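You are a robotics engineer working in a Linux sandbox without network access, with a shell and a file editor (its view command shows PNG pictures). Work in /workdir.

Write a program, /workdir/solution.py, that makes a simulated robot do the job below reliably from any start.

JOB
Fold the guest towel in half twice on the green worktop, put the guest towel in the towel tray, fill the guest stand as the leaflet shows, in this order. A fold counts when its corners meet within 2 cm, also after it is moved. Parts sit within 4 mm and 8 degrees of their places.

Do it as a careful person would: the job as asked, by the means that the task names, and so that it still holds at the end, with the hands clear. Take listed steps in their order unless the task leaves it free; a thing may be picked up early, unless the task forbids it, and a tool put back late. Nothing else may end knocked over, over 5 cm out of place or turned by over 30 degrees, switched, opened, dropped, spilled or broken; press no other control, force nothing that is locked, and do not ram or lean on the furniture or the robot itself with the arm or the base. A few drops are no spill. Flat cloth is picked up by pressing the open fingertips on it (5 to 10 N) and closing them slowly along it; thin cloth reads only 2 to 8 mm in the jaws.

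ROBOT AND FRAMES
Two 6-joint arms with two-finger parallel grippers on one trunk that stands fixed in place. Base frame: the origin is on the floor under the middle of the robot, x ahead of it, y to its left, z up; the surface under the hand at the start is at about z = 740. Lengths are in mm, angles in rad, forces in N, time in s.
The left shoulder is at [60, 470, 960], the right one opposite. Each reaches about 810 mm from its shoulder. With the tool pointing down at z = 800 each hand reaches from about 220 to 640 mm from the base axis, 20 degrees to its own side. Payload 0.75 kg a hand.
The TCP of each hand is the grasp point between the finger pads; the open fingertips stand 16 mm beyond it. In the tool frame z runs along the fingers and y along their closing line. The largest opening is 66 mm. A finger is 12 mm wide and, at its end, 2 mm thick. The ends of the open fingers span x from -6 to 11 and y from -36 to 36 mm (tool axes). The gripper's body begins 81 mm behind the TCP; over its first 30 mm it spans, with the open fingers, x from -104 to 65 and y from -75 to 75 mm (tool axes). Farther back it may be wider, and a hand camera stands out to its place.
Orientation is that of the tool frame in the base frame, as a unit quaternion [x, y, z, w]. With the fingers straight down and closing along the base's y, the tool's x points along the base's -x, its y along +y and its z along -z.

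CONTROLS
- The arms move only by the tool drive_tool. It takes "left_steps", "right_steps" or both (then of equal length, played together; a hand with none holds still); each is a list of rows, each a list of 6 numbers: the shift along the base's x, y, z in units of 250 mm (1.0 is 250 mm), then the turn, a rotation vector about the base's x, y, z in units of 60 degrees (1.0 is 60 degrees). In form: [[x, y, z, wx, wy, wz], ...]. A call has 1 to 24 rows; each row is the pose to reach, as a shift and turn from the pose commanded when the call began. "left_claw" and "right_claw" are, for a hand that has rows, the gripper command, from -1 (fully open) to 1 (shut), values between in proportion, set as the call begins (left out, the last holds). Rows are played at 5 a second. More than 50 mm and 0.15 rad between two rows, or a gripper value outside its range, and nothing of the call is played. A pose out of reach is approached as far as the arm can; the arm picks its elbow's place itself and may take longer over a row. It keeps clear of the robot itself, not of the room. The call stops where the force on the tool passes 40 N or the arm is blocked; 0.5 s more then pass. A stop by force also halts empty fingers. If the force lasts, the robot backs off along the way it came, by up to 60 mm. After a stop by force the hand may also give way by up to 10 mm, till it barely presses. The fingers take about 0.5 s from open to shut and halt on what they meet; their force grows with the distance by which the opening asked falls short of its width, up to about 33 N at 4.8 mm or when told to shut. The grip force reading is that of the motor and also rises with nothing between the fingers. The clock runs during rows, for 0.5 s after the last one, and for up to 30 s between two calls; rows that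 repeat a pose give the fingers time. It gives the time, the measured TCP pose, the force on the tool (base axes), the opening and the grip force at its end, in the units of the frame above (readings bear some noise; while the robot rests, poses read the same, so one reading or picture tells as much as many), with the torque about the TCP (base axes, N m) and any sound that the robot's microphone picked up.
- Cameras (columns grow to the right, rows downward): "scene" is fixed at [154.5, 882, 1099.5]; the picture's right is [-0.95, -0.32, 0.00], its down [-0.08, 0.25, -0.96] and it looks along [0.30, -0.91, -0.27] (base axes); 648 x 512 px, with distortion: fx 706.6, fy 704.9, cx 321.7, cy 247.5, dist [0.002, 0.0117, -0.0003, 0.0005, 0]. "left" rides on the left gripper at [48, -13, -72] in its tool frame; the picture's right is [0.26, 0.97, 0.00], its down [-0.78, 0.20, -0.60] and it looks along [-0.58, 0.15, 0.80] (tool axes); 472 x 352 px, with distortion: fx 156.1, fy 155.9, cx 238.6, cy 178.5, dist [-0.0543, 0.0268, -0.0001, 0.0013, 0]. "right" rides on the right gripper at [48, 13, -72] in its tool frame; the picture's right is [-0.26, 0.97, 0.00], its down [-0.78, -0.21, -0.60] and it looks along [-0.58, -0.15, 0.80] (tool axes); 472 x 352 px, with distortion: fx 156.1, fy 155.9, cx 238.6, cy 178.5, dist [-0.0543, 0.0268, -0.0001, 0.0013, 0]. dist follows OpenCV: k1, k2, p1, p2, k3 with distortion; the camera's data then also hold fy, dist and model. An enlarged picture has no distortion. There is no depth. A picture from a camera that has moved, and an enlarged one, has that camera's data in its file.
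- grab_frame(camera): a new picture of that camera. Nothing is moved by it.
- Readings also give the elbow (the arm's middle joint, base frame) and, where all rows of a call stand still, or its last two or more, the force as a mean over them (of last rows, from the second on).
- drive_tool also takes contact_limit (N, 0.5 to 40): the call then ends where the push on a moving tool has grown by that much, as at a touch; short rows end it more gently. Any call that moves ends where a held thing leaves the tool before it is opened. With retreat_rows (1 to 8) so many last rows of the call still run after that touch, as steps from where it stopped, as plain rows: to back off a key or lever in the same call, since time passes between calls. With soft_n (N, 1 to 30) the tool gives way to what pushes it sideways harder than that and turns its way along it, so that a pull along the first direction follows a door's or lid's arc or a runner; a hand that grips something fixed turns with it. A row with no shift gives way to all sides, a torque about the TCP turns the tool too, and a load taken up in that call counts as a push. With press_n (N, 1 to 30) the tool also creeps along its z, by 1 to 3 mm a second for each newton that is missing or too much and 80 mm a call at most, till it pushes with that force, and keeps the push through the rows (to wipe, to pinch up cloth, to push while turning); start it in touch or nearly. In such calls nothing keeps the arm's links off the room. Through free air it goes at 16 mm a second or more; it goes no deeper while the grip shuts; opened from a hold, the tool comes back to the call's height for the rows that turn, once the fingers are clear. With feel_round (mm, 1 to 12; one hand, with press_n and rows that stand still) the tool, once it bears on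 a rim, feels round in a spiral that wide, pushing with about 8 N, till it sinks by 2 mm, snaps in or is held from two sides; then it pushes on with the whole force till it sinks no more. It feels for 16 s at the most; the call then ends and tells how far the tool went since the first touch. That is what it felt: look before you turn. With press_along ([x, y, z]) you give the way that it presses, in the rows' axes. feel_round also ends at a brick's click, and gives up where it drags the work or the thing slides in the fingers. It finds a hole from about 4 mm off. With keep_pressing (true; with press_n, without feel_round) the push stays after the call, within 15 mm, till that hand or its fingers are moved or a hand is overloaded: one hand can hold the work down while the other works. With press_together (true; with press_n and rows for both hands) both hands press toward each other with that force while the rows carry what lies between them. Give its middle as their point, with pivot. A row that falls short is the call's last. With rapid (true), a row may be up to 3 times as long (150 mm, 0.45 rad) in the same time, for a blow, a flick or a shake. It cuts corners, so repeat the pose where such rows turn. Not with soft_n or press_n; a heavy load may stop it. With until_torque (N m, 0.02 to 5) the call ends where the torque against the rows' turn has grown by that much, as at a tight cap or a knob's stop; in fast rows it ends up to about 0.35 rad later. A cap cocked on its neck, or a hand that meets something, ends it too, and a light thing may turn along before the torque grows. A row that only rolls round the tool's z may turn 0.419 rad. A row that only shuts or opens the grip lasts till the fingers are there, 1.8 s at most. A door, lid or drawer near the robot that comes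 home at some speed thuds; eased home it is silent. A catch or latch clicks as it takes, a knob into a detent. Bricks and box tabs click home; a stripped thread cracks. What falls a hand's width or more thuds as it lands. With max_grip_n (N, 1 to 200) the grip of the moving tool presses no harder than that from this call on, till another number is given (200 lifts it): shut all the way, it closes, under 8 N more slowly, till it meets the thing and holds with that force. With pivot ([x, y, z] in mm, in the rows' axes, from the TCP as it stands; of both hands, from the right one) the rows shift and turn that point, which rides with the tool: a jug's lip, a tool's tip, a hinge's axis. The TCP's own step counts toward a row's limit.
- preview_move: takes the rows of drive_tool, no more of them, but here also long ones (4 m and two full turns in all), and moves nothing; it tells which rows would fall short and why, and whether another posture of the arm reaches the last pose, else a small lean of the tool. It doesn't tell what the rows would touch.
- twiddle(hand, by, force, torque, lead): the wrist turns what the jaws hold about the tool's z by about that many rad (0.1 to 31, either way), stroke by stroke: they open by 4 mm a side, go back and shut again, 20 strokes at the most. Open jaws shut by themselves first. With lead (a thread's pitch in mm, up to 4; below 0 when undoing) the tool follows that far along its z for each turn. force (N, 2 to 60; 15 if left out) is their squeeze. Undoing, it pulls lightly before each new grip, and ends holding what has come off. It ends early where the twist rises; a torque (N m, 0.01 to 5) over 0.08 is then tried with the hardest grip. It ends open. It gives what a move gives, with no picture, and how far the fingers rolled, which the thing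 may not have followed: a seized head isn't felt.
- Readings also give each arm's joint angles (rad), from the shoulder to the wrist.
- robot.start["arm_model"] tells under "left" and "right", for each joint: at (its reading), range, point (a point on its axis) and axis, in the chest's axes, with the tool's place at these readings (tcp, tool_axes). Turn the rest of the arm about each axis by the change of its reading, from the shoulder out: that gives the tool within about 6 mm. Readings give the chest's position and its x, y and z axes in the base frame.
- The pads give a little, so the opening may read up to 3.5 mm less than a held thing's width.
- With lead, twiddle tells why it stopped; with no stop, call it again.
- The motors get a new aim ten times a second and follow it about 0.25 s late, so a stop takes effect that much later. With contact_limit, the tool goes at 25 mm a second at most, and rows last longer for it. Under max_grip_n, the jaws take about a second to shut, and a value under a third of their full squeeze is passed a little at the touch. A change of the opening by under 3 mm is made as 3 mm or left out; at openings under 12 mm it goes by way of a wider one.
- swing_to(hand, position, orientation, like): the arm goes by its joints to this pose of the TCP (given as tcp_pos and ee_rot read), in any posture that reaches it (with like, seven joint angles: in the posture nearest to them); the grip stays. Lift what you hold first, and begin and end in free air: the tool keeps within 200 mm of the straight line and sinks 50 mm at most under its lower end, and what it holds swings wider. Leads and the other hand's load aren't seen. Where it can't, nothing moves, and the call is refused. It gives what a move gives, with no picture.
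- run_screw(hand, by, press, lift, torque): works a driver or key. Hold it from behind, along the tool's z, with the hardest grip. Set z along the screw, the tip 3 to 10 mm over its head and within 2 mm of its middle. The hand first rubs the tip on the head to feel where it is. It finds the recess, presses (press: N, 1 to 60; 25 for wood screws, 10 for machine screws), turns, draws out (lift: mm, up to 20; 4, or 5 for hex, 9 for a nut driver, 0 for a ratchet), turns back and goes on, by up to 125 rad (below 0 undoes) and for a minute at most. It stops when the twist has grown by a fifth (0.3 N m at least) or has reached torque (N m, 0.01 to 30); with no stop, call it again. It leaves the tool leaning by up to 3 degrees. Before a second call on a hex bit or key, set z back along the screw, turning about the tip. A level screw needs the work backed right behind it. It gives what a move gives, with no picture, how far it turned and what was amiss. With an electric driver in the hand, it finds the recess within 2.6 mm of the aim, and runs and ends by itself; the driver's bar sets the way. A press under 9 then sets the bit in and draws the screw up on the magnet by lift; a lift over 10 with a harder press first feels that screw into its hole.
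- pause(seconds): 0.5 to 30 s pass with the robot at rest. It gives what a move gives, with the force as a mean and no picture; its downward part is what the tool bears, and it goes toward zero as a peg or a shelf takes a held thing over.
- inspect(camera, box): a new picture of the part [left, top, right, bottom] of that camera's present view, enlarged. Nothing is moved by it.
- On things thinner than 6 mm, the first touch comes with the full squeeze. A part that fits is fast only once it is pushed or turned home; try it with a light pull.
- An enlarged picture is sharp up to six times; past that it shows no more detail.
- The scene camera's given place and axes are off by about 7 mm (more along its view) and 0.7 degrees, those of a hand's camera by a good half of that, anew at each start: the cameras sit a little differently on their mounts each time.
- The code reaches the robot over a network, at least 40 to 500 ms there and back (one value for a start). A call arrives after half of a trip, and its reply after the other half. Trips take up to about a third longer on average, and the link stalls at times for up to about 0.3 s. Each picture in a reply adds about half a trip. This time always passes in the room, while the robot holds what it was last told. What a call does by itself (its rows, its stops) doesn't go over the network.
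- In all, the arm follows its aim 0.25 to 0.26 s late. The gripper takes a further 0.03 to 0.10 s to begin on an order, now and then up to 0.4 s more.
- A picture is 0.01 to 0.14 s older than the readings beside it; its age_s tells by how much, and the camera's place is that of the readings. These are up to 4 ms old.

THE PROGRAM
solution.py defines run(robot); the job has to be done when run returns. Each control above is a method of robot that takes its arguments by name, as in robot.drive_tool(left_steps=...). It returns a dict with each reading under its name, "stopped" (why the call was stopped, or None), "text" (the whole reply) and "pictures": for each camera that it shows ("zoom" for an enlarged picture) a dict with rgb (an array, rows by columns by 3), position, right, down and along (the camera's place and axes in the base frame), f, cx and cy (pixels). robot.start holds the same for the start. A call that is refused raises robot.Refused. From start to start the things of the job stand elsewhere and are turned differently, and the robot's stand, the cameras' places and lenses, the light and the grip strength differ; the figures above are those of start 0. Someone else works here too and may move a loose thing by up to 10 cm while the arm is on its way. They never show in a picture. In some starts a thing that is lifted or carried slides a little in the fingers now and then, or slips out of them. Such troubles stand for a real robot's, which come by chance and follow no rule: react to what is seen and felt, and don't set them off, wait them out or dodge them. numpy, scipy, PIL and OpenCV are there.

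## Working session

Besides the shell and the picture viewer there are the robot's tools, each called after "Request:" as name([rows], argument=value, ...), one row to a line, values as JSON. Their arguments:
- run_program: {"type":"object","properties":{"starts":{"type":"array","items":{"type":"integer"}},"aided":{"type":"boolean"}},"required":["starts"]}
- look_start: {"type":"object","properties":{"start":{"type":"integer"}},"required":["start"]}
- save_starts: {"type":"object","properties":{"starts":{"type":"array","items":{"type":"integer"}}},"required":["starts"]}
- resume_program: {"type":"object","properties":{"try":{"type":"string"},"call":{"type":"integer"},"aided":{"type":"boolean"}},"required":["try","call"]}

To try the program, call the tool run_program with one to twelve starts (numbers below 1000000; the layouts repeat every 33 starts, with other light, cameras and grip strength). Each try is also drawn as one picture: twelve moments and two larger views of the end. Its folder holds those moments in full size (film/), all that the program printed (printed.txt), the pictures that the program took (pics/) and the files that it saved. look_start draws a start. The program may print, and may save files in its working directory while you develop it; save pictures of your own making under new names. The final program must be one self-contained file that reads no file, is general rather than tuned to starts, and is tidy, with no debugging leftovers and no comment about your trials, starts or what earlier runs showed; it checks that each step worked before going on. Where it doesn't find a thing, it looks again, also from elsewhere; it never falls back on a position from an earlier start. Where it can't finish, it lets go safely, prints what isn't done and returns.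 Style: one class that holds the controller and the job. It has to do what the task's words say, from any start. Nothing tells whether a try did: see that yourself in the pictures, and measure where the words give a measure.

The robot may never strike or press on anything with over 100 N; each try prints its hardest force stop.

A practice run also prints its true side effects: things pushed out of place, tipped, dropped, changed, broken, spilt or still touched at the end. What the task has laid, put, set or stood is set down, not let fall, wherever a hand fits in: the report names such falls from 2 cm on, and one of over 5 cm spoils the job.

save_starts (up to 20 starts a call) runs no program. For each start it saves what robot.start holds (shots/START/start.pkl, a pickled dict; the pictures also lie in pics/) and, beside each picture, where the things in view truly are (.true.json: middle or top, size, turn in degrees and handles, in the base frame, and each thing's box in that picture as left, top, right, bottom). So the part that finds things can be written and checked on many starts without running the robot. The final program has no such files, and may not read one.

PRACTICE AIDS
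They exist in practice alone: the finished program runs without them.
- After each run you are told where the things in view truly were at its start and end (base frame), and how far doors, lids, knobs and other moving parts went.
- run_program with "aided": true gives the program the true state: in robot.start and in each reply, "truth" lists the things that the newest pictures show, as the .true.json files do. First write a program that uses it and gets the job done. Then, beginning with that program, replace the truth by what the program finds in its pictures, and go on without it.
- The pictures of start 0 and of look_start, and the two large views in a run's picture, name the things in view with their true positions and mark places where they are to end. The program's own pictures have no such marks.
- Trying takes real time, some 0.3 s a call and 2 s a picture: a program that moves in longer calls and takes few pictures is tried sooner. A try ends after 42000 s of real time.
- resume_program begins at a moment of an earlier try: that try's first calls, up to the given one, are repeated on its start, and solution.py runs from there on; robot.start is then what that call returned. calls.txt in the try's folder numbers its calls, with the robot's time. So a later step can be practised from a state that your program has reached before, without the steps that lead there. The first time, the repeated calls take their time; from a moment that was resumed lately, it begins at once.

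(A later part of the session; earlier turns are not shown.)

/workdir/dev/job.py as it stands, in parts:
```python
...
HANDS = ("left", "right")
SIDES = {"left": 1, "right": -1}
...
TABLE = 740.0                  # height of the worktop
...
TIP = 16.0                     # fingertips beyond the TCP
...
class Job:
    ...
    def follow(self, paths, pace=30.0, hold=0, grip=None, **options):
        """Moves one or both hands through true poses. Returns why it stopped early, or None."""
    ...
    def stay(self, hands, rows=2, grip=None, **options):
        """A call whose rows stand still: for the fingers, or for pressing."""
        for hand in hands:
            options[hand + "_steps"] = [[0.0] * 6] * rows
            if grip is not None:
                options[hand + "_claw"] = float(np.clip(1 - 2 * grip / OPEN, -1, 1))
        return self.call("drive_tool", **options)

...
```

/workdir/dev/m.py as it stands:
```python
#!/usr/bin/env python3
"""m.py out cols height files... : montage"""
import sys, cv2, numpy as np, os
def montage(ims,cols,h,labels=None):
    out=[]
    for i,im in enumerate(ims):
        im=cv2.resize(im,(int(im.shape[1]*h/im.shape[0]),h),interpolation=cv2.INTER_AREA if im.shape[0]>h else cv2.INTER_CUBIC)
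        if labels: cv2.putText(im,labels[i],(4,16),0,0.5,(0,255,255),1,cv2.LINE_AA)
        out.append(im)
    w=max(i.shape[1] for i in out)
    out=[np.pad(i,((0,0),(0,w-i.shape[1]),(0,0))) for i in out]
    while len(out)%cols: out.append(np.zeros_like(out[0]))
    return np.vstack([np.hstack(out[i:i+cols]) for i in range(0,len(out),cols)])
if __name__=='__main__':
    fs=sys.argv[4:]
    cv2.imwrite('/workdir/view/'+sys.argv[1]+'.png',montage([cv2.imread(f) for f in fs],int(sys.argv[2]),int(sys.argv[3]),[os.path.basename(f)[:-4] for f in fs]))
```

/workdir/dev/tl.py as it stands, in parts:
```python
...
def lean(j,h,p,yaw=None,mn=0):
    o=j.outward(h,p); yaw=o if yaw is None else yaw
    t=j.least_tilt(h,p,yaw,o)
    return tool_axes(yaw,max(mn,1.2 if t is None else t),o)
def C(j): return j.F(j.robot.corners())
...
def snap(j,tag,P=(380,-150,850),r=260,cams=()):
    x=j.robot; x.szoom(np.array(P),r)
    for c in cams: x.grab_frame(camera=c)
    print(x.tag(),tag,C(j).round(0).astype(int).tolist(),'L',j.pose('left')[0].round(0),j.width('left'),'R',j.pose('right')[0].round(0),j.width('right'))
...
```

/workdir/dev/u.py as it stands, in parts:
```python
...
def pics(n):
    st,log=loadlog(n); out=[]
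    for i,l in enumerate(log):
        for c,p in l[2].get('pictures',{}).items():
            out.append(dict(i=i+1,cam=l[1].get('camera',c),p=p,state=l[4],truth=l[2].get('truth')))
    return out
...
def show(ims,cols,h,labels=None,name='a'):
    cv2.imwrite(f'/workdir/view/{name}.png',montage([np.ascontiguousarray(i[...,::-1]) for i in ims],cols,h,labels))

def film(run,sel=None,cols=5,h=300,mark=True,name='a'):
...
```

```bash
cd /workdir/dev; cat build.sh h.py tl.py t7.py o.sh rp.py u.py
```

```text
#!/bin/bash
# build.sh experiment.py [replay upto]
cd /workdir; cat src/[0-8]*.py > dev/job.py
( cat src/[0-8]*.py; echo; echo; cat dev/tl.py dev/$1; echo "
def run(robot):
    import sys; sys.path.insert(0,'/workdir/dev'); import h
    h.harness(robot,exp,${2:+'$2'}${2:+,}$3)" ) > solution.py
python3 -c "import ast;ast.parse(open('/workdir/solution.py').read())"
"""dev harness: logging proxy, replay and truth helpers"""
import pickle, time, glob, os, numpy as np, cv2, traceback
np.set_printoptions(suppress=True,precision=1,linewidth=220)
def strip(r):
    r=dict(r); r['pictures']={c:dict({k:v for k,v in p.items() if k!='rgb'},png=cv2.imencode('.png',p['rgb'])[1]) for c,p in r.get('pictures',{}).items()}
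    return r
def unstrip(r):
    r=dict(r); r['pictures']={c:(dict(p,rgb=cv2.imdecode(p['png'],1)) if 'png' in p else p) for c,p in r.get('pictures',{}).items()}
    return r
class EndOfLog(BaseException): pass
def rundir(n):
    a,_,b=str(n).partition('_')
    return glob.glob(f'/workdir/runs/{int(a):03d}_start{b or chr(42)}')[0]
class Proxy:
    def __init__(s,robot,replay=None,upto=None):
        s.live=robot; s.log=[]; s.old=[]; s.t0=time.time(); s.state=None
        s.Refused=robot.Refused if robot is not None else RuntimeError
        if replay:
            st,log=pickle.load(open(rundir(replay)+'/log.pkl','rb')); s.start=unstrip(st); s.old=log[:upto]
        else: s.start=robot.start
        s.last=s.state=s.start; s.truths={}; s.note(s.start)
    def note(s,r):
        for t in r.get('truth',[]): s.truths.setdefault(t['name'],{}).update(t)
    def __getattr__(s,name):
        def f(**k):
            n=len(s.log)
            if n<len(s.old):
                if s.old[n][0]!=name: print('REPLAY DIVERGED at',n+1,s.old[n][0],name); raise EndOfLog
                r=unstrip(s.old[n][2]); k=s.old[n][1]
            elif s.live is None: raise EndOfLog
            else: r=getattr(s.live,name)(**k)
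            if 'clock' in r: s.state=r
            s.last=r; s.note(r)
            s.log.append((name,k,strip(r),None,{a:b for a,b in s.state.items() if a not in('pictures','truth','text')}))
            if 'out of reach' in r.get('text',''): print('  SHORT',n+1,r['left_joint angles'][4:6],r['right_joint angles'][4:6],[t[:150] for t in r['text'].split('\n') if 'out of reach' in t])
            if r.get('stopped'): print('  STOP',n+1,r['stopped'][:150])
            return r
        return f
    def save(s): pickle.dump((strip(s.start),s.log),open('log.pkl','wb'))
    def tag(s): return '[%d t%.0f r%.0f]'%(len(s.log),s.state['clock'],time.time()-s.t0)
    def corners(s): return np.array(s.truths['guest towel']['own_corners'])
    def tw(s,tag=''):
        t=s.truths['guest towel']; print(s.tag(),tag,'towel',np.array(t['own_corners']).astype(int).tolist(),t['lies_open'],{k:v for k,v in t.items() if k not in('own_corners','lies_open','name','corners','centre','top_z','box')} or '')
        return s.corners()
    def szoom(s,P,r=250):
        p=s.start['pictures']['scene']; q=np.array([p['right'],p['down'],p['along']])@(np.array(P)-p['position']); u=q[:2]/q[2]*p['f']+[p['cx'],p['cy']]; w=r*p['f']/q[2]
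        b=np.clip([u[0]-w*1.26,u[1]-w,u[0]+w*1.26,u[1]+w],0,[648,512,648,512])
        return s.inspect(camera='scene',box=[int(v) for v in b])
def harness(robot,fn,replay=None,upto=None):
    import sys,io
    x=Proxy(robot,replay,upto); out=sys.stdout; sys.stdout=open('out.txt','w',buffering=1)
    try: fn(x)
    except Exception: traceback.print_exc(file=sys.stdout)
    finally:
        print(x.tag(),'end'); sys.stdout=out; x.save()

NAME={'stand':'guest stand','tray':'towel tray','soap':'wrapped guest soap','tumbler':'guest tumbler'}
def frame(j):
    """function mapping true positions into the program's frame"""
    A=[];B=[]
    for n,t in j.things.items():
        tt=j.robot.truths.get(NAME.get(n,n))
        if t.known and tt: A.append(j.estimate[t.slots[:2]]); B.append(tt.get('centre',tt.get('top'))[:2])
    A=np.array(A);B=np.array(B); k=np.linalg.norm(A-B-np.median(A-B,0),axis=1)<10; A=A[k];B=B[k]
    a=A-A.mean(0); b=B-B.mean(0); th=np.arctan2((b[:,0]*a[:,1]-b[:,1]*a[:,0]).sum(),(a*b).sum())
    R=cv2.Rodrigues(np.array([0,0,th]))[0]
    return lambda P:(np.array(P,float)-np.r_[B.mean(0),0])@R.T+np.r_[A.mean(0),0]
def st(j,h,tag=''):
    p,R=j.pose(h); print(j.robot.tag(),tag,h,p,'F',j.state[h+'_contact_force'],'w',j.width(h),j.state[h+'_gripper_force'])
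def lean(j,h,p,yaw=None,mn=0):
    o=j.outward(h,p); yaw=o if yaw is None else yaw
    t=j.least_tilt(h,p,yaw,o)
    return tool_axes(yaw,max(mn,1.2 if t is None else t),o)
def C(j): return j.F(j.robot.corners())
def intool(j,h,r=90):
    return {k:((c-j.pose(h)[0])@j.pose(h)[1]).round(0).tolist() for k,c in enumerate(C(j)) if length(c-j.pose(h)[0])<r}
def pinch(j,h,p,yaw,opening=44,zoom=False,force=7,up=50):
    x=j.robot; p=at(p,TABLE)
    t=j.least_tilt(h,p+UP*40,yaw)
    if t is None: t=j.least_tilt(h,p+UP*40,yaw,yaw+np.pi); t=-t
    R=tool_axes(yaw,t)
    tcp=p-TIP*R[:,2]+UP*6*np.sin(abs(t))
    j.follow({h:[(tcp+UP*110,lean(j,h,tcp+UP*110,yaw,t)),(tcp+UP*35,R)]},grip={h:opening}); 
    j.move(h,tcp+UP*14,rot=R,hold=1); j.settle({h:(tcp+UP*14,R)},1.5); 
    rel=lambda:(j.pose(h)[0]-tcp)@turn(UP*yaw)
    j.move(h,tcp+UP*4,rot=R,hold=1,pace=5)
    opt=dict(press_n=force,press_along=[0,0,-1]); j.stay([h],7,**opt); a=rel()
    if zoom: x.inspect(camera=h,box=[120,60,356,236])
    j.stay([h],2,grip=0,**opt); b=rel()
    j.move(h,tcp+UP*up,rot=R,hold=1,pace=15); 
    if zoom: x.inspect(camera=h,box=[120,60,356,236])
    print(x.tag(),h,'pinch tilt %.2f'%t,a,b,'w',j.width(h),intool(j,h))
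    return j.width(h)>0.8
def first(j):
    x=j.robot
    for k in range(3):
        c=C(j); b=unit(at(unit(c[1]-c[2])+unit(c[3]-c[2])*2,0)); p=c[2]+b*27; o=j.outward('right',p)
        yaw=o+wrap(bearing(b)+np.pi/2-o,np.pi)
        if j.least_tilt('right',at(p,800),yaw,most=0.6) is None: yaw=o+np.clip(yaw-o,-.6,.6); p=p+b*5
        if pinch(j,'right',p,yaw): return yaw
def go(j,goals,mn=0,**k):
    """goals: hand -> list of (pos, yaw or None[, tilt])"""
    return j.follow({h:[(np.array(g[0],float),lean(j,h,np.array(g[0],float),g[1] if len(g)>1 else None,g[2] if len(g)>2 else mn)) for g in gs] for h,gs in goals.items()},**k)
def snap(j,tag,P=(380,-150,850),r=260,cams=()):
    x=j.robot; x.szoom(np.array(P),r)
    for c in cams: x.grab_frame(camera=c)
    print(x.tag(),tag,C(j).round(0).astype(int).tolist(),'L',j.pose('left')[0].round(0),j.width('left'),'R',j.pose('right')[0].round(0),j.width('right'))
def begin(x):
    import h as H
    j=Job(x); j.survey(); j.F=H.frame(j); return j
OTHER={'left':'right','right':'left'}
FACE={'left':-np.pi/2,'right':np.pi/2}
def level(j,h,p,tilt=1.5): return (np.array(p,float),tool_axes(FACE[h],tilt))
def swap(j,h,Hp,tipz=960,depth=20):
    """h takes the lowest corner of what the other holds"""
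    x=j.robot; g=OTHER[h]; o=FACE[h]; R=tool_axes(o,1.5); side=np.array([1.,0,0])
    j.follow({h:[level(j,h,at(Hp-heading(o)*200+side*20,tipz+60),0.7),level(j,h,at(Hp-heading(o)*200+side*20,tipz+30))]},hold=3,grip={h:66},pace=40); x.grab_frame(camera=h)
    c=C(j); tip=c[c[:,2].argmin()]; P=j.pose(g)[0]; print(x.tag(),'hang',(c-P).round(0).tolist(),'w',j.width(g),j.state[g+'_gripper_force'])
    j.move(g,P+UP*(tipz-tip[2]),hold=5); x.grab_frame(camera=h)
    c=C(j); tip=c[c[:,2].argmin()]
    j.move(h,tip-heading(o)*100-side*50+UP*30,rot=R,hold=2); x.grab_frame(camera=h)
    c=C(j); tip=c[c[:,2].argmin()]; goal=tip+UP*depth+heading(o)*8
    j.move(h,goal-heading(o)*60,rot=R,hold=1); j.settle({h:(goal-heading(o)*60,R)},2.5); x.grab_frame(camera=h)
    j.move(h,goal,rot=R,hold=1,pace=20); j.stay([h],1,grip=0); x.inspect(camera=h,box=[120,60,356,236])
    print(x.tag(),h,'took w',j.width(h),j.state[h+'_gripper_force'],intool(j,h))
    return j.width(h)>0.3
def hand_on(j,h,Hp):
    x=j.robot; g=OTHER[h]; o=FACE[h]; og=FACE[g]; zg=j.pose(g)[0][2]; zh=j.pose(h)[0][2]; m=(zg+zh)/2
    j.follow({h:[level(j,h,at(Hp-heading(o)*60,m),1.4),level(j,h,at(Hp-heading(o)*30,1290),1.4)],g:[level(j,g,at(Hp-heading(og)*60,m),1.2),level(j,g,at(Hp-heading(og)*70,1130),1.0)]},hold=1)
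    j.stay([g],1,grip=66)
    j.follow({h:[level(j,h,at(Hp,1350),1.5)],g:[level(j,g,at(Hp-heading(og)*200,1080),1.0)]},hold=3)
def see(j,h,tag=''):
    x=j.robot; v=j.study(j.picture(h)); o=j.towel_outline(v); c=C(j); cs=j.flat_corners(o) if o else []
    for k in cs:
        d=length(c[:,:2]-k.tip[:2]); k.who=int(d.argmin()) if d.min()<12 and c[d.argmin(),2]<750 else None; k.err=k.tip-c[d.argmin()]
    print(x.tag(),tag,'z',c[:,2].astype(int),[(k.who,round(k.flaw,1)) for k in cs if k.flaw<12 or k.who is not None])
    x.seen=x.__dict__.get('seen',[])+[dict(i=len(x.log),o=o,cs=cs,c=c,pos=v.pos,rot=v.rot)]
    import pickle; pickle.dump(x.seen,open('seen.pkl','wb')) if x.live is not None else 0
    return cs
def yaw_for(j,h,p,want,period=np.pi):
    o=j.outward(h,p); return o+wrap(want-o,period)
def lay(j,h,T,way,L=465,roll=0,end=120,extra=0):
    top=TABLE+L+25; o=j.outward(h,T)
    g=lambda p,t:(np.array(p,float),tool_axes(j.outward(h,p)+roll,t,j.outward(h,p)))
    def tl(p): return max(j.least_tilt(h,p,j.outward(h,p)) or 0,np.clip((p[2]-900)/300,0,1))
    P=j.pose(h)[0]
    pts=[at((P+T)/2,max(P[2],(top+P[2])/2+60)),at(T,top)]
    j.follow({h:[g(p,tl(p)) for p in pts]},hold=3)
    pts=[at(T+way*10,top-45),at(T+way*(L-end+extra)*.5,TABLE+(L+end)/2-10),at(T+way*(L-end*.55+extra),TABLE+end)]
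    j.follow({h:[g(p,tl(p)) for p in pts]},hold=1,pace=25)
def front(x):
    j=begin(x); Hp=np.array([380,-130,0.])
    go(j,{'left':[([300,250,1020],)]},pace=45)
    for k in range(3):
        mid=j.F(x.truths['guest towel']['centre']); c=C(j); p=c[2]+unit(at(mid-c[2],0))*(45+10*k)
        if pinch(j,'right',p,j.outward('right',p),56,up=90): break
    go(j,{'right':[(at(mid,1000),),(at(Hp,1200),),(at(Hp,1340),)]},hold=2)
    swap(j,'left',Hp,depth=27)
    A=j.pose('left')[0]; P=j.pose('right')[0]; D=length(A-P); print('dist',D)
    L=np.array([340,70,1030.]); u=heading(-np.pi/2); n=np.array([1.,0,0])
    Ls=[A+(L-A)*f for f in(.25,.5,.75,1)]; Rs=[l+(u*np.sin(a)+UP*np.cos(a))*(D+e) for l,a,e in zip(Ls,(.4,.8,1.2,1.57),(-12,-12,-5,8))]
    j.follow({'left':[level(j,'left',l,t) for l,t in zip(Ls,(1.3,1.1,.9,.7))],'right':[(r,lean(j,'right',r,None,.4)) for r in Rs]},hold=3)
    snap(j,'diag',(420,-170,920)); R=Rs[-1]; RR=j.pose('right')[1]
    path=[(-40,-45),(0,-100),(70,-165),(160,-200)]
    j.follow({'left':[level(j,'left',L+n*a+UP*b,.6) for a,b in path],'right':[(R+n*a+UP*b,RR) for a,b in path]},hold=2,pace=20)
    snap(j,'crown',(420,-170,800))
    p=j.pose('right')[0]; j.move('right',p-u*25-UP*35,hold=1)
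    j.stay(['right'],1,grip=66); p=j.pose('right')[0]
    j.move('right',p+[0,-30,70]); j.move('right',[340,-140,980],rot=tool_axes(0.1,0),hold=2)
    j.cs=see(j,'right','crown')
    return j
def exp(x):
    j=front(x); A=j.pose('left')[0]
    cs=[k for k in j.cs if k.who is not None and length(k.tip-A)<330]
    if not cs: return
    k=cs[0]; print(k.err,k.parts,k.runs)
    for n in range(3):
        if pinch(j,'right',k.tip+k.inward*38,bearing(k.inward),zoom=True): break
    L=np.array([330,0,1200.]); B=j.pose('right')[0]
    j.follow({'left':[level(j,'left',[430,40,960],.7),(L,lean(j,'left',L,-.8))],'right':[(np.array([340,-140,930.]),tool_axes(.3,0)),(L+[0,-235,0],lean(j,'right',L+[0,-235,0],.8))]},hold=4)
    snap(j,'edge',(330,-120,980),280,cams=['left','right'])
#!/bin/bash
for f in /workdir/runs/$(printf %03d $1)_start${2:-*}/out.txt; do echo "== $f" | sed 's/.*runs.//'; sed 's/np.float64//g;s/np.int64//g;s/\.0\([],]\)/\1/g;s/, /,/g' $f | cut -c1-${W:-170} | awk '/SHORT/{n++; if(n>3) next} {print}' | tail -n ${N:-60}; done
"""offline replay of solution.py's exp on a logged run"""
import sys,importlib.util,numpy as np,cv2,io,contextlib
sys.path.insert(0,'/workdir/dev'); import h
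def sol():
    sp=importlib.util.spec_from_file_location('sol','/workdir/solution.py'); S=importlib.util.module_from_spec(sp); sp.loader.exec_module(S); return S
def replay(run,upto=None,quiet=True,fn='exp'):
    S=sol(); x=h.Proxy(None,run,upto)
    with contextlib.redirect_stdout(io.StringIO() if quiet else sys.stdout):
        try: getattr(S,fn)(x)
        except h.EndOfLog: pass
    return x,S
def top(x,s,r=230,k=1.0,c=None):
    """rectified picture with corners"""
    from u import proj
    l=x.log[s['i']-1]; p=list(h.unstrip(l[2])['pictures'].values())[0]
    c=s['o'].points.mean(0) if c is None else c
    g=np.stack(np.meshgrid(c[1]+r-np.arange(int(2*r*k))/k,c[0]+r-np.arange(int(2*r*k))/k),-1)[...,::-1]
    P=np.dstack([g,np.full(g.shape[:2],744)]); uv=proj(p,P.reshape(-1,3),s['rot'],s['pos']).reshape(g.shape).astype(np.float32)
    im=cv2.remap(p['rgb'],uv,None,cv2.INTER_CUBIC); f=lambda P:tuple(int(v) for v in np.round([(c[1]+r-P[1])*k,(c[0]+r-P[0])*k]))
    for n,P in enumerate(s['c']): cv2.circle(im,f(P),3,(0,255,255),1); cv2.putText(im,str(n),f(P+[0,-4,0]),0,0.45,(0,255,255),1)
    for q in s.get('cs',[]):
        if q.flaw<12:
            for e,n in zip(q.edges,q.runs): cv2.line(im,f(q.tip),f(q.tip+e*n),(0,0,255),1)
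            cv2.putText(im,'%.1f'%q.flaw,f(q.tip-q.inward*22+[0,10,0]),0,0.45,(255,255,255),1)
    return im
if __name__=='__main__': replay(sys.argv[1],int(sys.argv[2]) if len(sys.argv)>2 else None,False)
import pickle, numpy as np, cv2, glob, json, sys
from scipy.spatial.transform import Rotation as Rot
from m import montage
np.set_printoptions(suppress=True,precision=2,linewidth=200)
def rundir(n):
    a,_,b=str(n).partition('_')
    return glob.glob(f'/workdir/runs/{int(a):03d}_start{b or chr(42)}')[0]
from h import unstrip, rundir
np.set_printoptions(precision=2)
def loadlog(n):
    st,log=pickle.load(open(rundir(n)+'/log.pkl','rb')); return unstrip(st),[(l[0],l[1],unstrip(l[2]),l[3],l[4]) for l in log]
def pics(n):
    st,log=loadlog(n); out=[]
    for i,l in enumerate(log):
        for c,p in l[2].get('pictures',{}).items():
            out.append(dict(i=i+1,cam=l[1].get('camera',c),p=p,state=l[4],truth=l[2].get('truth')))
    return out
def truth0(s):
    T={}
    for c in ['scene','left','right']:
        for t in json.load(open(f'/workdir/shots/{s%33}/pics/000_{c}.true.json'))['things']:
            T.setdefault(t['name'],{}).update(t)
    return T
def proj(p,P,R=None,c=None):
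    if R is None: R=np.array([p['right'],p['down'],p['along']]); c=p['position']
    q=(np.atleast_2d(P)-c)@R.T; z=np.maximum(q[:,2],1); x=q[:,0]/z; y=q[:,1]/z
    if 'dist' in p:
        k1,k2,p1,p2,k3=p['dist']; r=np.minimum(x*x+y*y,6); f=1+k1*r+k2*r*r+k3*r**3
        x,y=x*f+2*p1*x*y+p2*(r+2*x*x),y*f+p1*(r+2*y*y)+2*p2*x*y
    return np.c_[p['f']*x+p['cx'],p.get('fy',p['f'])*y+p['cy']]
def circ(c,r,z,n=40):
    a=np.linspace(0,2*np.pi,n); return np.c_[c[0]+r*np.cos(a),c[1]+r*np.sin(a),np.full(n,z)]
def rect(c,sz,yaw,z,n=8):
    a=np.radians(yaw); M=np.array([[np.cos(a),np.sin(a)],[-np.sin(a),np.cos(a)]])
    k=np.array([[1,1],[1,-1],[-1,-1],[-1,1],[1,1]])*np.array(sz[:2])/2
    k=np.vstack([np.linspace(k[i],k[i+1],n) for i in range(4)])
    return np.c_[k@M+np.array(c[:2]),np.full(len(k),z)]
def wires(T):
    W=[]
    for n,t in T.items():
        if n in('guest towel','leaflet'): continue
        if n=='green worktop': W.append(rect(t['top'],t['size'],t['yaw'],740,40)); continue
        if n=='towel tray':
            W.append(rect(t.get('top',t.get('centre')),[210,270],t['yaw'],765)); continue
        if n in('guest stand','wrapped guest soap'): W.append(rect(t['centre'],t['size'],t['yaw'],t['foot_top_z'][1]))
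        else: W.append(circ(t['centre'],t['size'][0]/2,t['foot_top_z'][1]))
    return W
def draw(im,p,W,col=(255,0,255),R=None,c=None,s=1):
    for w in W: cv2.polylines(im,[np.round(np.clip((proj(p,w,R,c)+.5)*s-.5,-3000,3000)*8).astype(np.int32)],False,col,1,cv2.LINE_AA,3)
    return im
def show(ims,cols,h,labels=None,name='a'):
    cv2.imwrite(f'/workdir/view/{name}.png',montage([np.ascontiguousarray(i[...,::-1]) for i in ims],cols,h,labels))

def film(run,sel=None,cols=5,h=300,mark=True,name='a'):
    ims=[];lab=[]
    for r in ([run] if isinstance(run,(str,int)) else run):
      for k,q in enumerate(pics(r)):
        if sel is not None and not (sel(q) if callable(sel) else q['i'] in sel): continue
        im=q['p']['rgb'].copy(); t=[t for t in q['truth'] or [] if t['name']=='guest towel']
        if t and mark:
            for k,uv in enumerate(proj(q['p'],np.array(t[0]['own_corners']))):
                if np.abs(uv).max()<2000: cv2.circle(im,tuple(uv.astype(int)),3,(0,255,255),1); cv2.putText(im,str(k),tuple(uv.astype(int)+4),0,0.6,(0,255,255),2)
        ims.append(im); lab.append(f"{r}:{q['i']}")
    show(ims,cols,h,lab,name)
```

```bash
cd /workdir/dev; ./o.sh 15 14; python3 -c "
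from u import *
film(['15_14','15_15','15_23'],sel=lambda q:q['i']>38 and (q['cam']=='scene' or q['i']>58),cols=6,h=260)"
```

```text
015_start14/out.txt
[27 t38 r104] right pinch tilt 0.04 [ 1.6 -0.3 14. ] [ 0.9  5.3 12.9] w 2.5 {2: [2,-59,68]}
[32 t49 r148] hang [[10,-21,-441],[-26,43,-396],[71,-10,-45],[60,-31,-170]] w 2.5 33.0
[42 t61 r187] left took w 2.3 33.4 {0: [21,-2,21],1: [-18,-33,-23]}
dist 424.7404798275673
[44 t66 r207] diag [[337,70,1011],[331,-49,789],[327,-402,963],[311,-265,893]] L [ 344.   66. 1038.] 2.3 R [ 334. -364. 1036.] 2.5
[46 t71 r225] crown [[488,79,802],[310,-50,747],[473,-398,754],[383,-262,748]] L [494.  73. 828.] 2.3 R [ 496. -364.  824.] 2.5
[51 t79 r250] crown z [802 747 747 750] [(1,(2.6))]
[ 0.8  0.4 -7. ] ((0.08866688073818961),(0.2752165362956121),np.float32(0.022073573),(2.5226197661192904)) [(120),(120)]
[59 t94 r305] right pinch tilt 0.00 [1.2 3.  3.2] [2.1 5.  3.3] w 3.0 {1: [40,2,20]}
[63 t99 r331] edge [[327,-3,1177],[306,-250,1186],[349,-251,833],[344,22,867]] L [ 337.   -7. 1203.] 2.3 R [ 336. -228. 1209.] 3.0
[63 t99 r331] end
```

View /workdir/view/a.png

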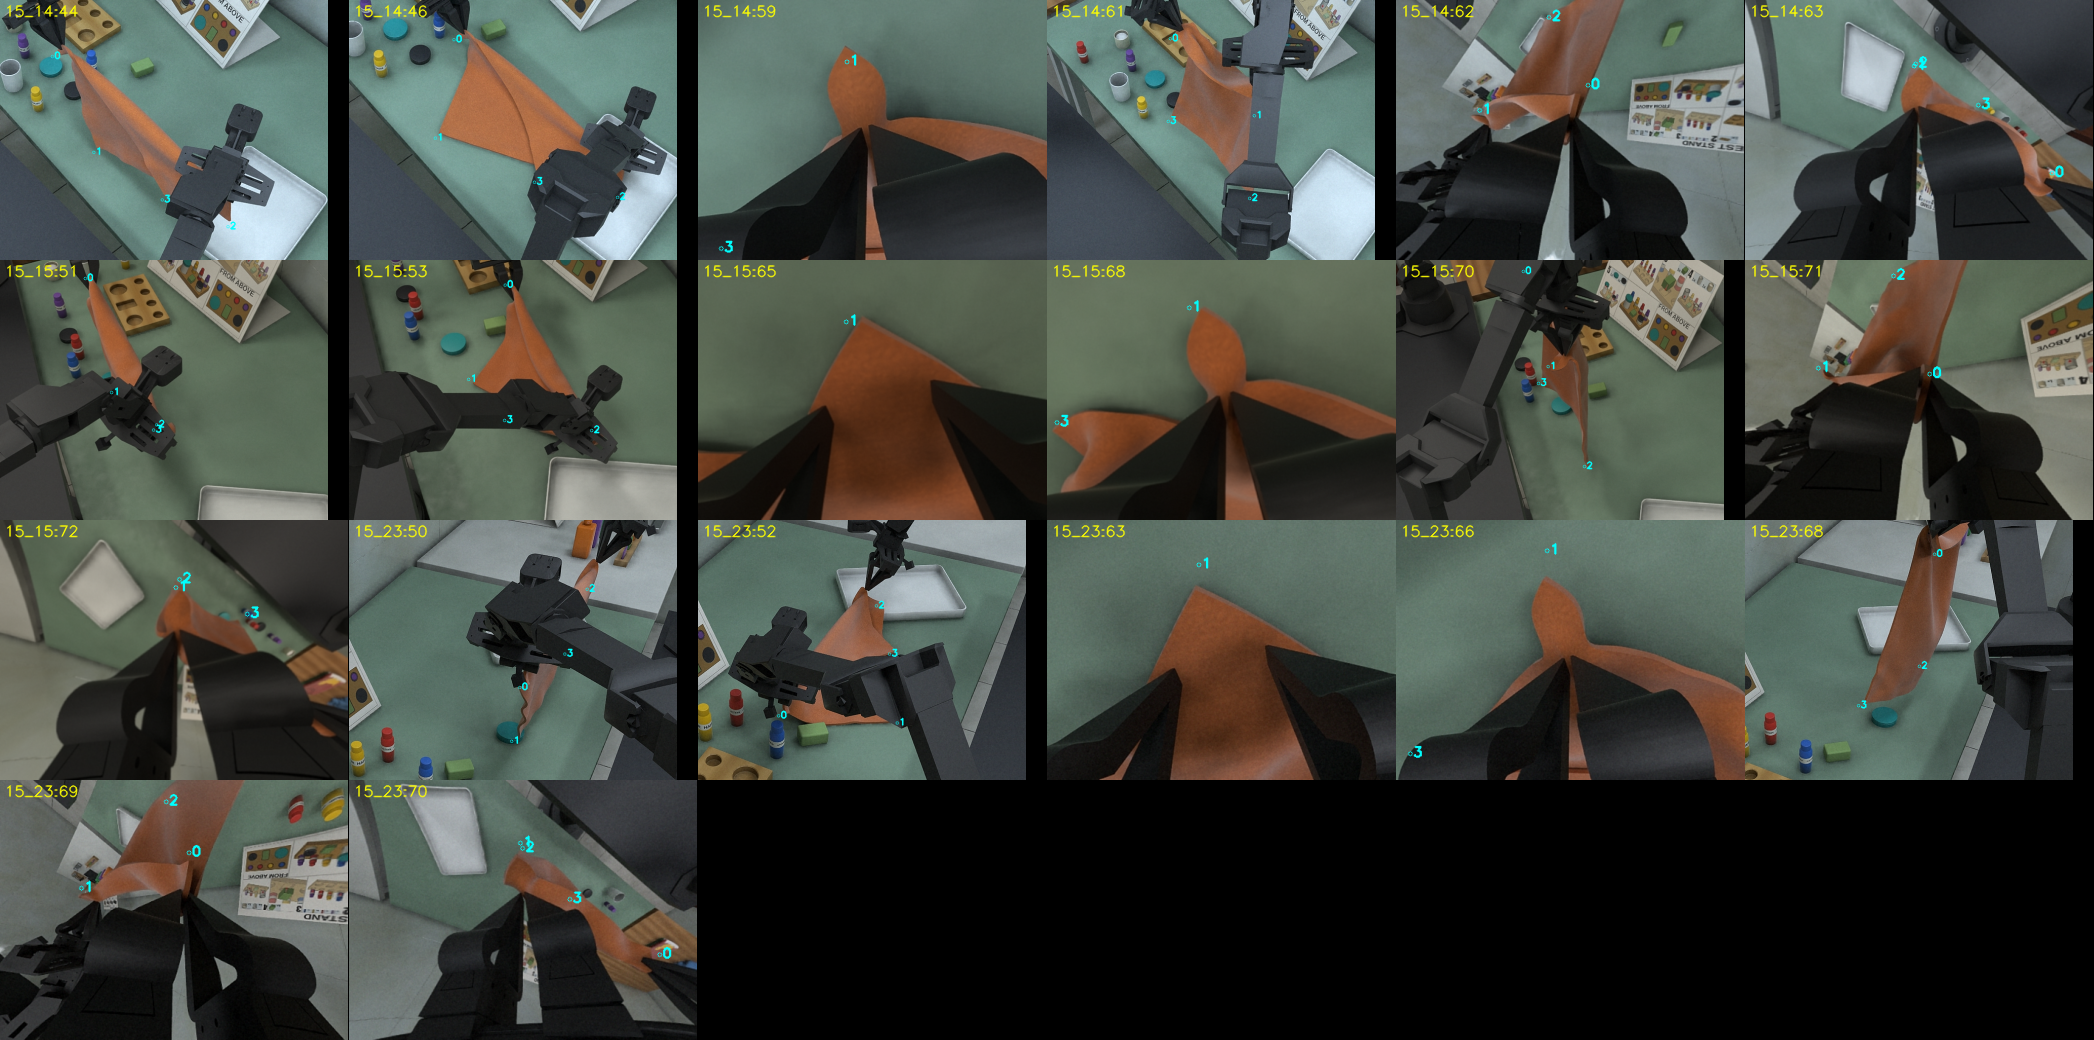

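```bash
cd /workdir/dev; sed 's/^def exp(x):/def upto_edge(x):/' t7.py > t8.py; cat >> t8.py <<'E'
    return j
def both(j,pts,yc,half,tilt=0,**k):
    """pts: (x,height of fingertips above table)"""
    g={}
    for h,s in SIDES.items():
        g[h]=[]
        for X,z in pts:
            p=np.array([X,yc+s*half,TABLE+z+TIP]); g[h].append((p,lean(j,h,p,-.8*s,tilt)))
    return j.follow(g,**k)
def exp(x):
    j=upto_edge(x); yc=-125; x0=290; Lh=372; half=115
    both(j,[(x0-10,Lh+25)],yc,half,hold=4); snap(j,'z0',(400,yc,850),260)
    both(j,[(x0+15,Lh-15),(x0+130,Lh-115),(x0+240,Lh-230)],yc,half,hold=2,pace=20); snap(j,'z1',(400,yc,800),260,cams=HANDS)
    both(j,[(x0+190,115),(x0+120,80)],yc,half,hold=2,pace=20); snap(j,'z2',(400,yc,800),260,cams=HANDS)
    c=C(j); low=c[np.argsort(c[:,0])[:2]]; X=low[:,0].mean(); yc=low[:,1].mean()
    both(j,[(X+60,45),(X+27,25)],yc,half,hold=2,pace=15); snap(j,'z3',(400,yc,800),220,cams=HANDS)
    both(j,[(X+27,8)],yc,half,hold=2,pace=10); snap(j,'z4',(400,yc,800),220,cams=HANDS)
    j.stay(HANDS,2,grip=44); snap(j,'open',(400,yc,800),220,cams=HANDS)
    both(j,[(X+27,60),(X+60,220)],yc,half+10,hold=2,pace=20); snap(j,'up',(400,yc,780),200,cams=HANDS)
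E
./build.sh t8.py 15_14 63; python3 rp.py 15_14 | tail -3
```

```text
[ 0.8  0.4 -7. ] (np.float64(0.08866688073818961), np.float64(0.2752165362956121), np.float32(0.022073573), np.float64(2.5226197661192904)) [np.int64(120), np.int64(120)]
[59 t94 r8] right pinch tilt 0.00 [1.2 3.  3.2] [2.1 5.  3.3] w 3.0 {1: [40.0, 2.0, 20.0]}
[63 t99 r8] edge [[327, -3, 1177], [306, -250, 1186], [349, -251, 833], [344, 22, 867]] L [ 337.   -7. 1203.] 2.3 R [ 336. -228. 1209.] 3.0
```

Request:
resume_program(try="015_start14", call=63, aided=true)

```text
start 14: the program ran to its end; ended at 130 s after 27 calls; force stops 0; side effects: none; picture: runs/016_start14/film.png
truly, at the start (base frame, mm): guest towel middle [505.0, -153.0, 764.0], its own corners [[419.0, -134.0, 743.0], [492.0, -215.0, 743.0], [624.0, -237.0, 743.0], [432.0, -121.0, 789.0]], 23% lying open; green worktop top [624.0, -47.0, 740.0], turned -94.0 degrees; towel tray top [473.0, -384.0, 744.0], turned -85.0 degrees; cotton pot middle [448.0, 397.0, 761.0], turned 57.0 degrees; guest tumbler middle [327.0, 248.0, 776.0], turned 176.0 degrees; wrapped guest soap middle [587.0, 59.0, 754.0], turned -108.0 degrees; blue miniature middle [494.0, 144.0, 777.0], turned -106.0 degrees; yellow miniature middle [327.0, 153.0, 777.0], turned -177.0 degrees; red miniature middle [327.0, 425.0, 777.0], turned 93.0 degrees; purple miniature middle [408.0, 302.0, 777.0], turned 169.0 degrees; pot lid middle [420.0, 128.0, 747.0], turned -172.0 degrees; tumbler cover middle [427.0, 223.0, 747.0], turned -85.0 degrees; guest stand middle [587.0, 301.0, 751.0], turned -94.0 degrees; towel tray middle [473.0, -384.0, 752.0], turned -85.0 degrees
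truly, at the end (base frame, mm): guest towel middle [411.0, -123.0, 746.0], its own corners [[324.0, 18.0, 753.0], [311.0, -246.0, 749.0], [294.0, -248.0, 743.0], [340.0, 27.0, 745.0]], 50% lying open; green worktop top [624.0, -47.0, 740.0], turned -94.0 degrees; towel tray top [473.0, -384.0, 744.0], turned -85.0 degrees; cotton pot middle [448.0, 397.0, 761.0], turned 57.0 degrees; guest tumbler middle [327.0, 248.0, 776.0], turned 176.0 degrees; wrapped guest soap middle [587.0, 59.0, 754.0], turned -108.0 degrees; blue miniature middle [494.0, 144.0, 777.0], turned -106.0 degrees; yellow miniature middle [327.0, 153.0, 777.0], turned -177.0 degrees; red miniature middle [327.0, 425.0, 777.0], turned 93.0 degrees; purple miniature middle [408.0, 302.0, 777.0], turned 169.0 degrees; pot lid middle [420.0, 128.0, 747.0], turned -172.0 degrees; tumbler cover middle [427.0, 223.0, 747.0], turned -85.0 degrees; towel tray middle [473.0, -384.0, 752.0], turned -85.0 degrees; guest stand middle [587.0, 301.0, 751.0], turned -94.0 degrees
```

```bash
cd /workdir/dev; N=9 ./o.sh 16; python3 -c "
from u import *
film(['16_14'],sel=lambda q:q['i']>63,cols=6,h=270)"
```

```text
016_start14/out.txt
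[63 t99 r7] edge [[327,-3,1177],[306,-250,1186],[349,-251,833],[344,22,867]] L [ 337.   -7. 1203.] 2.3 R [ 336. -228. 1209.] 3.0
[65 t109 r41] z0 [[263,-4,1122],[250,-262,1132],[271,-269,781],[282,4,798]] L [ 279.  -12. 1145.] 2.3 R [ 279. -240. 1153.] 3.0
[70 t115 r61] z1 [[521,-4,870],[501,-262,870],[290,-247,743],[337,28,745]] L [531.  -7. 897.] 2.3 R [ 532. -242.  898.] 3.0
[74 t118 r72] z2 [[389,-1,821],[378,-259,814],[290,-247,743],[337,28,745]] L [409. -11. 840.] 2.3 R [ 409. -240.  840.] 3.0
[78 t121 r83] z3 [[317,15,764],[310,-245,758],[290,-247,743],[336,28,745]] L [339.   6. 781.] 2.3 R [ 341. -226.  783.] 3.0
[82 t123 r93] z4 [[321,20,750],[309,-240,752],[289,-245,743],[337,27,744]] L [342.   7. 768.] 2.3 R [ 341. -223.  766.] 3.0
[86 t125 r101] open [[321,19,753],[310,-245,749],[291,-246,743],[337,28,745]] L [345.   8. 766.] 44.2 R [ 341. -223.  765.] 44.2
[90 t130 r108] up [[320,18,753],[307,-246,749],[290,-248,743],[336,27,745]] L [374.  11. 976.] 44.2 R [ 377. -233.  974.] 44.2
[90 t130 r108] end
```

View /workdir/view/a.png

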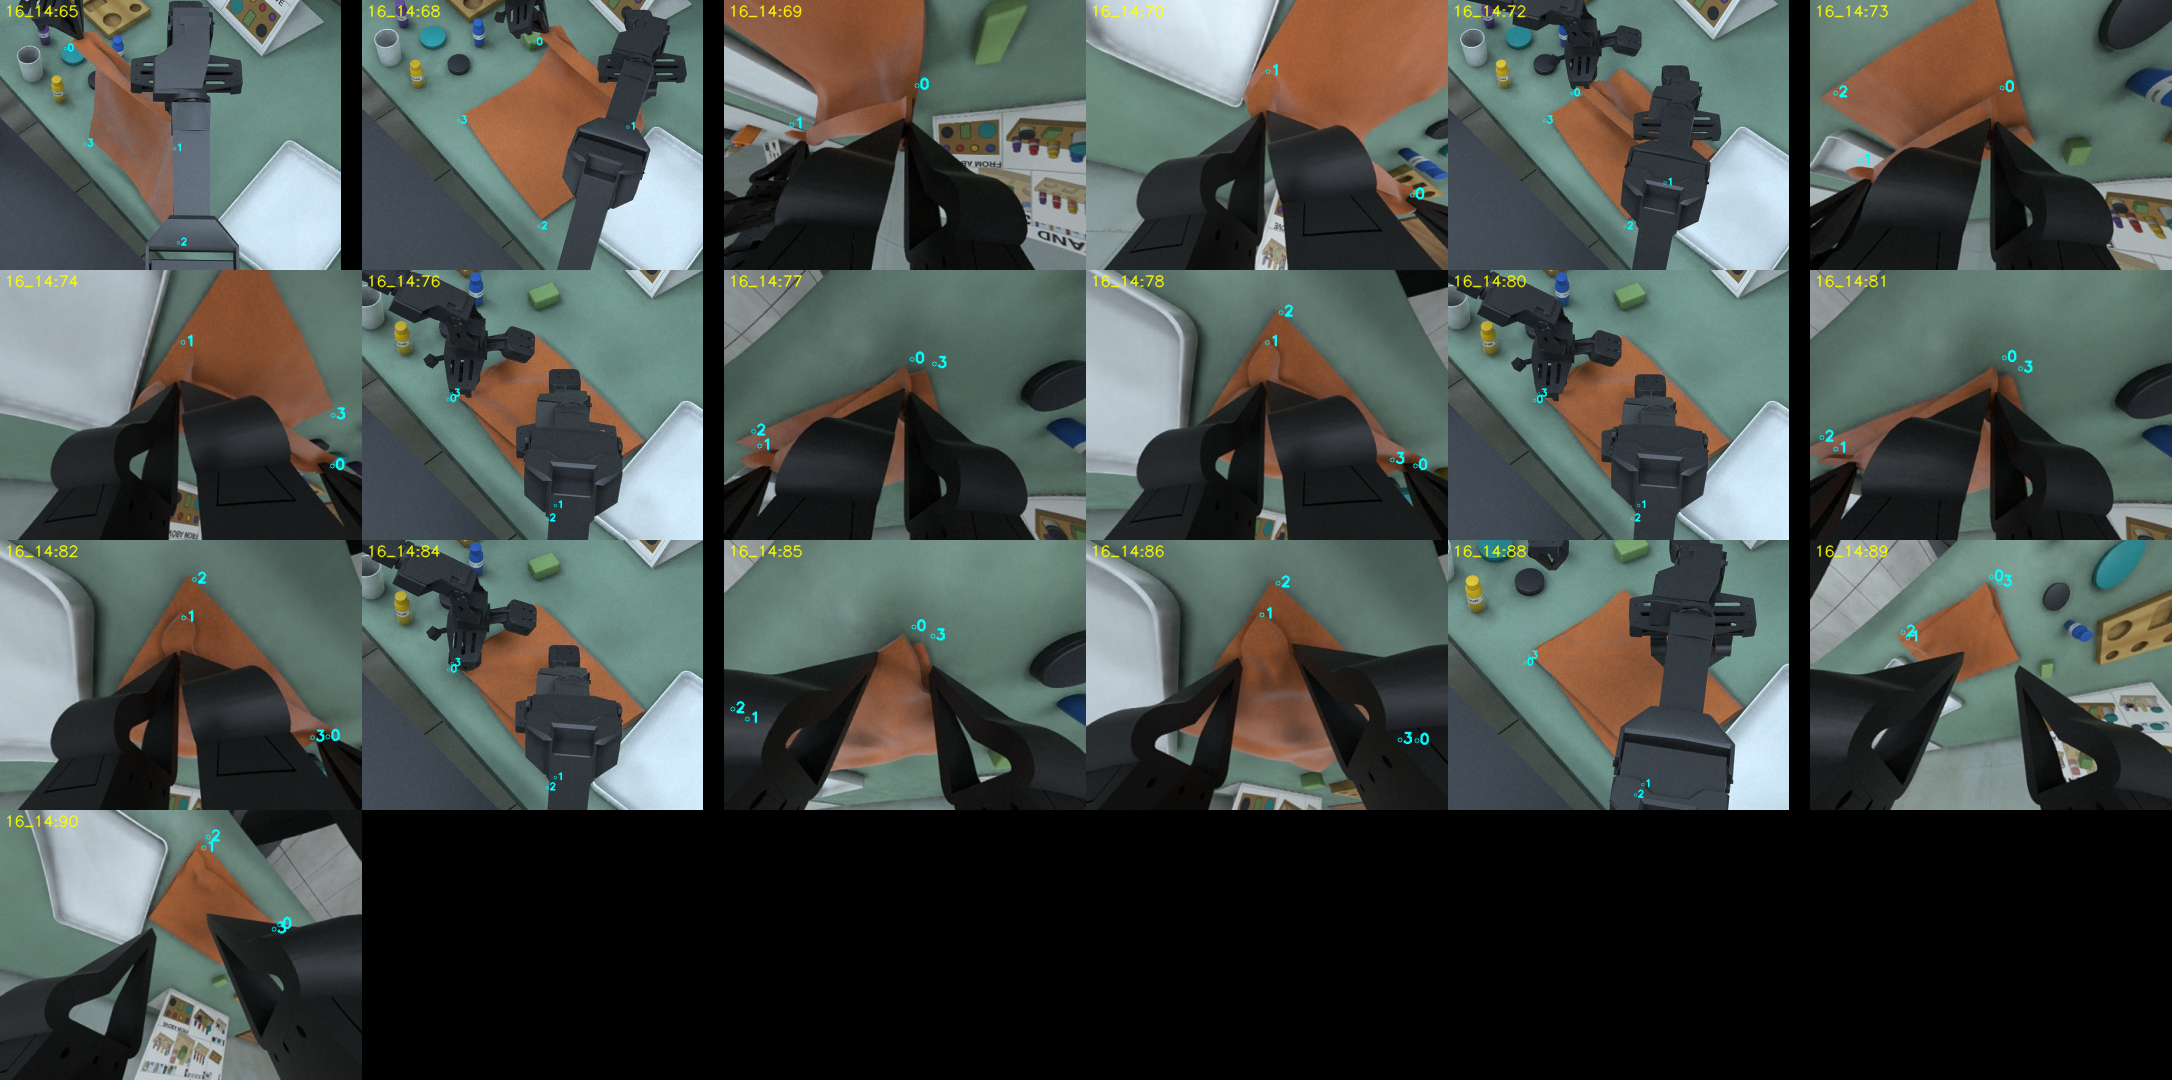

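```bash
cd /workdir/dev; python3 -c "
from u import *
P={q['i']:q['p']['rgb'] for q in pics('16_14')}
show([P[88],P[89][20:190,130:330],P[90][20:200,160:380],P[81][80:220,140:330],P[85][80:260,140:330],P[69][60:220,80:300]],3,480)"
```

```text
(no output)
```

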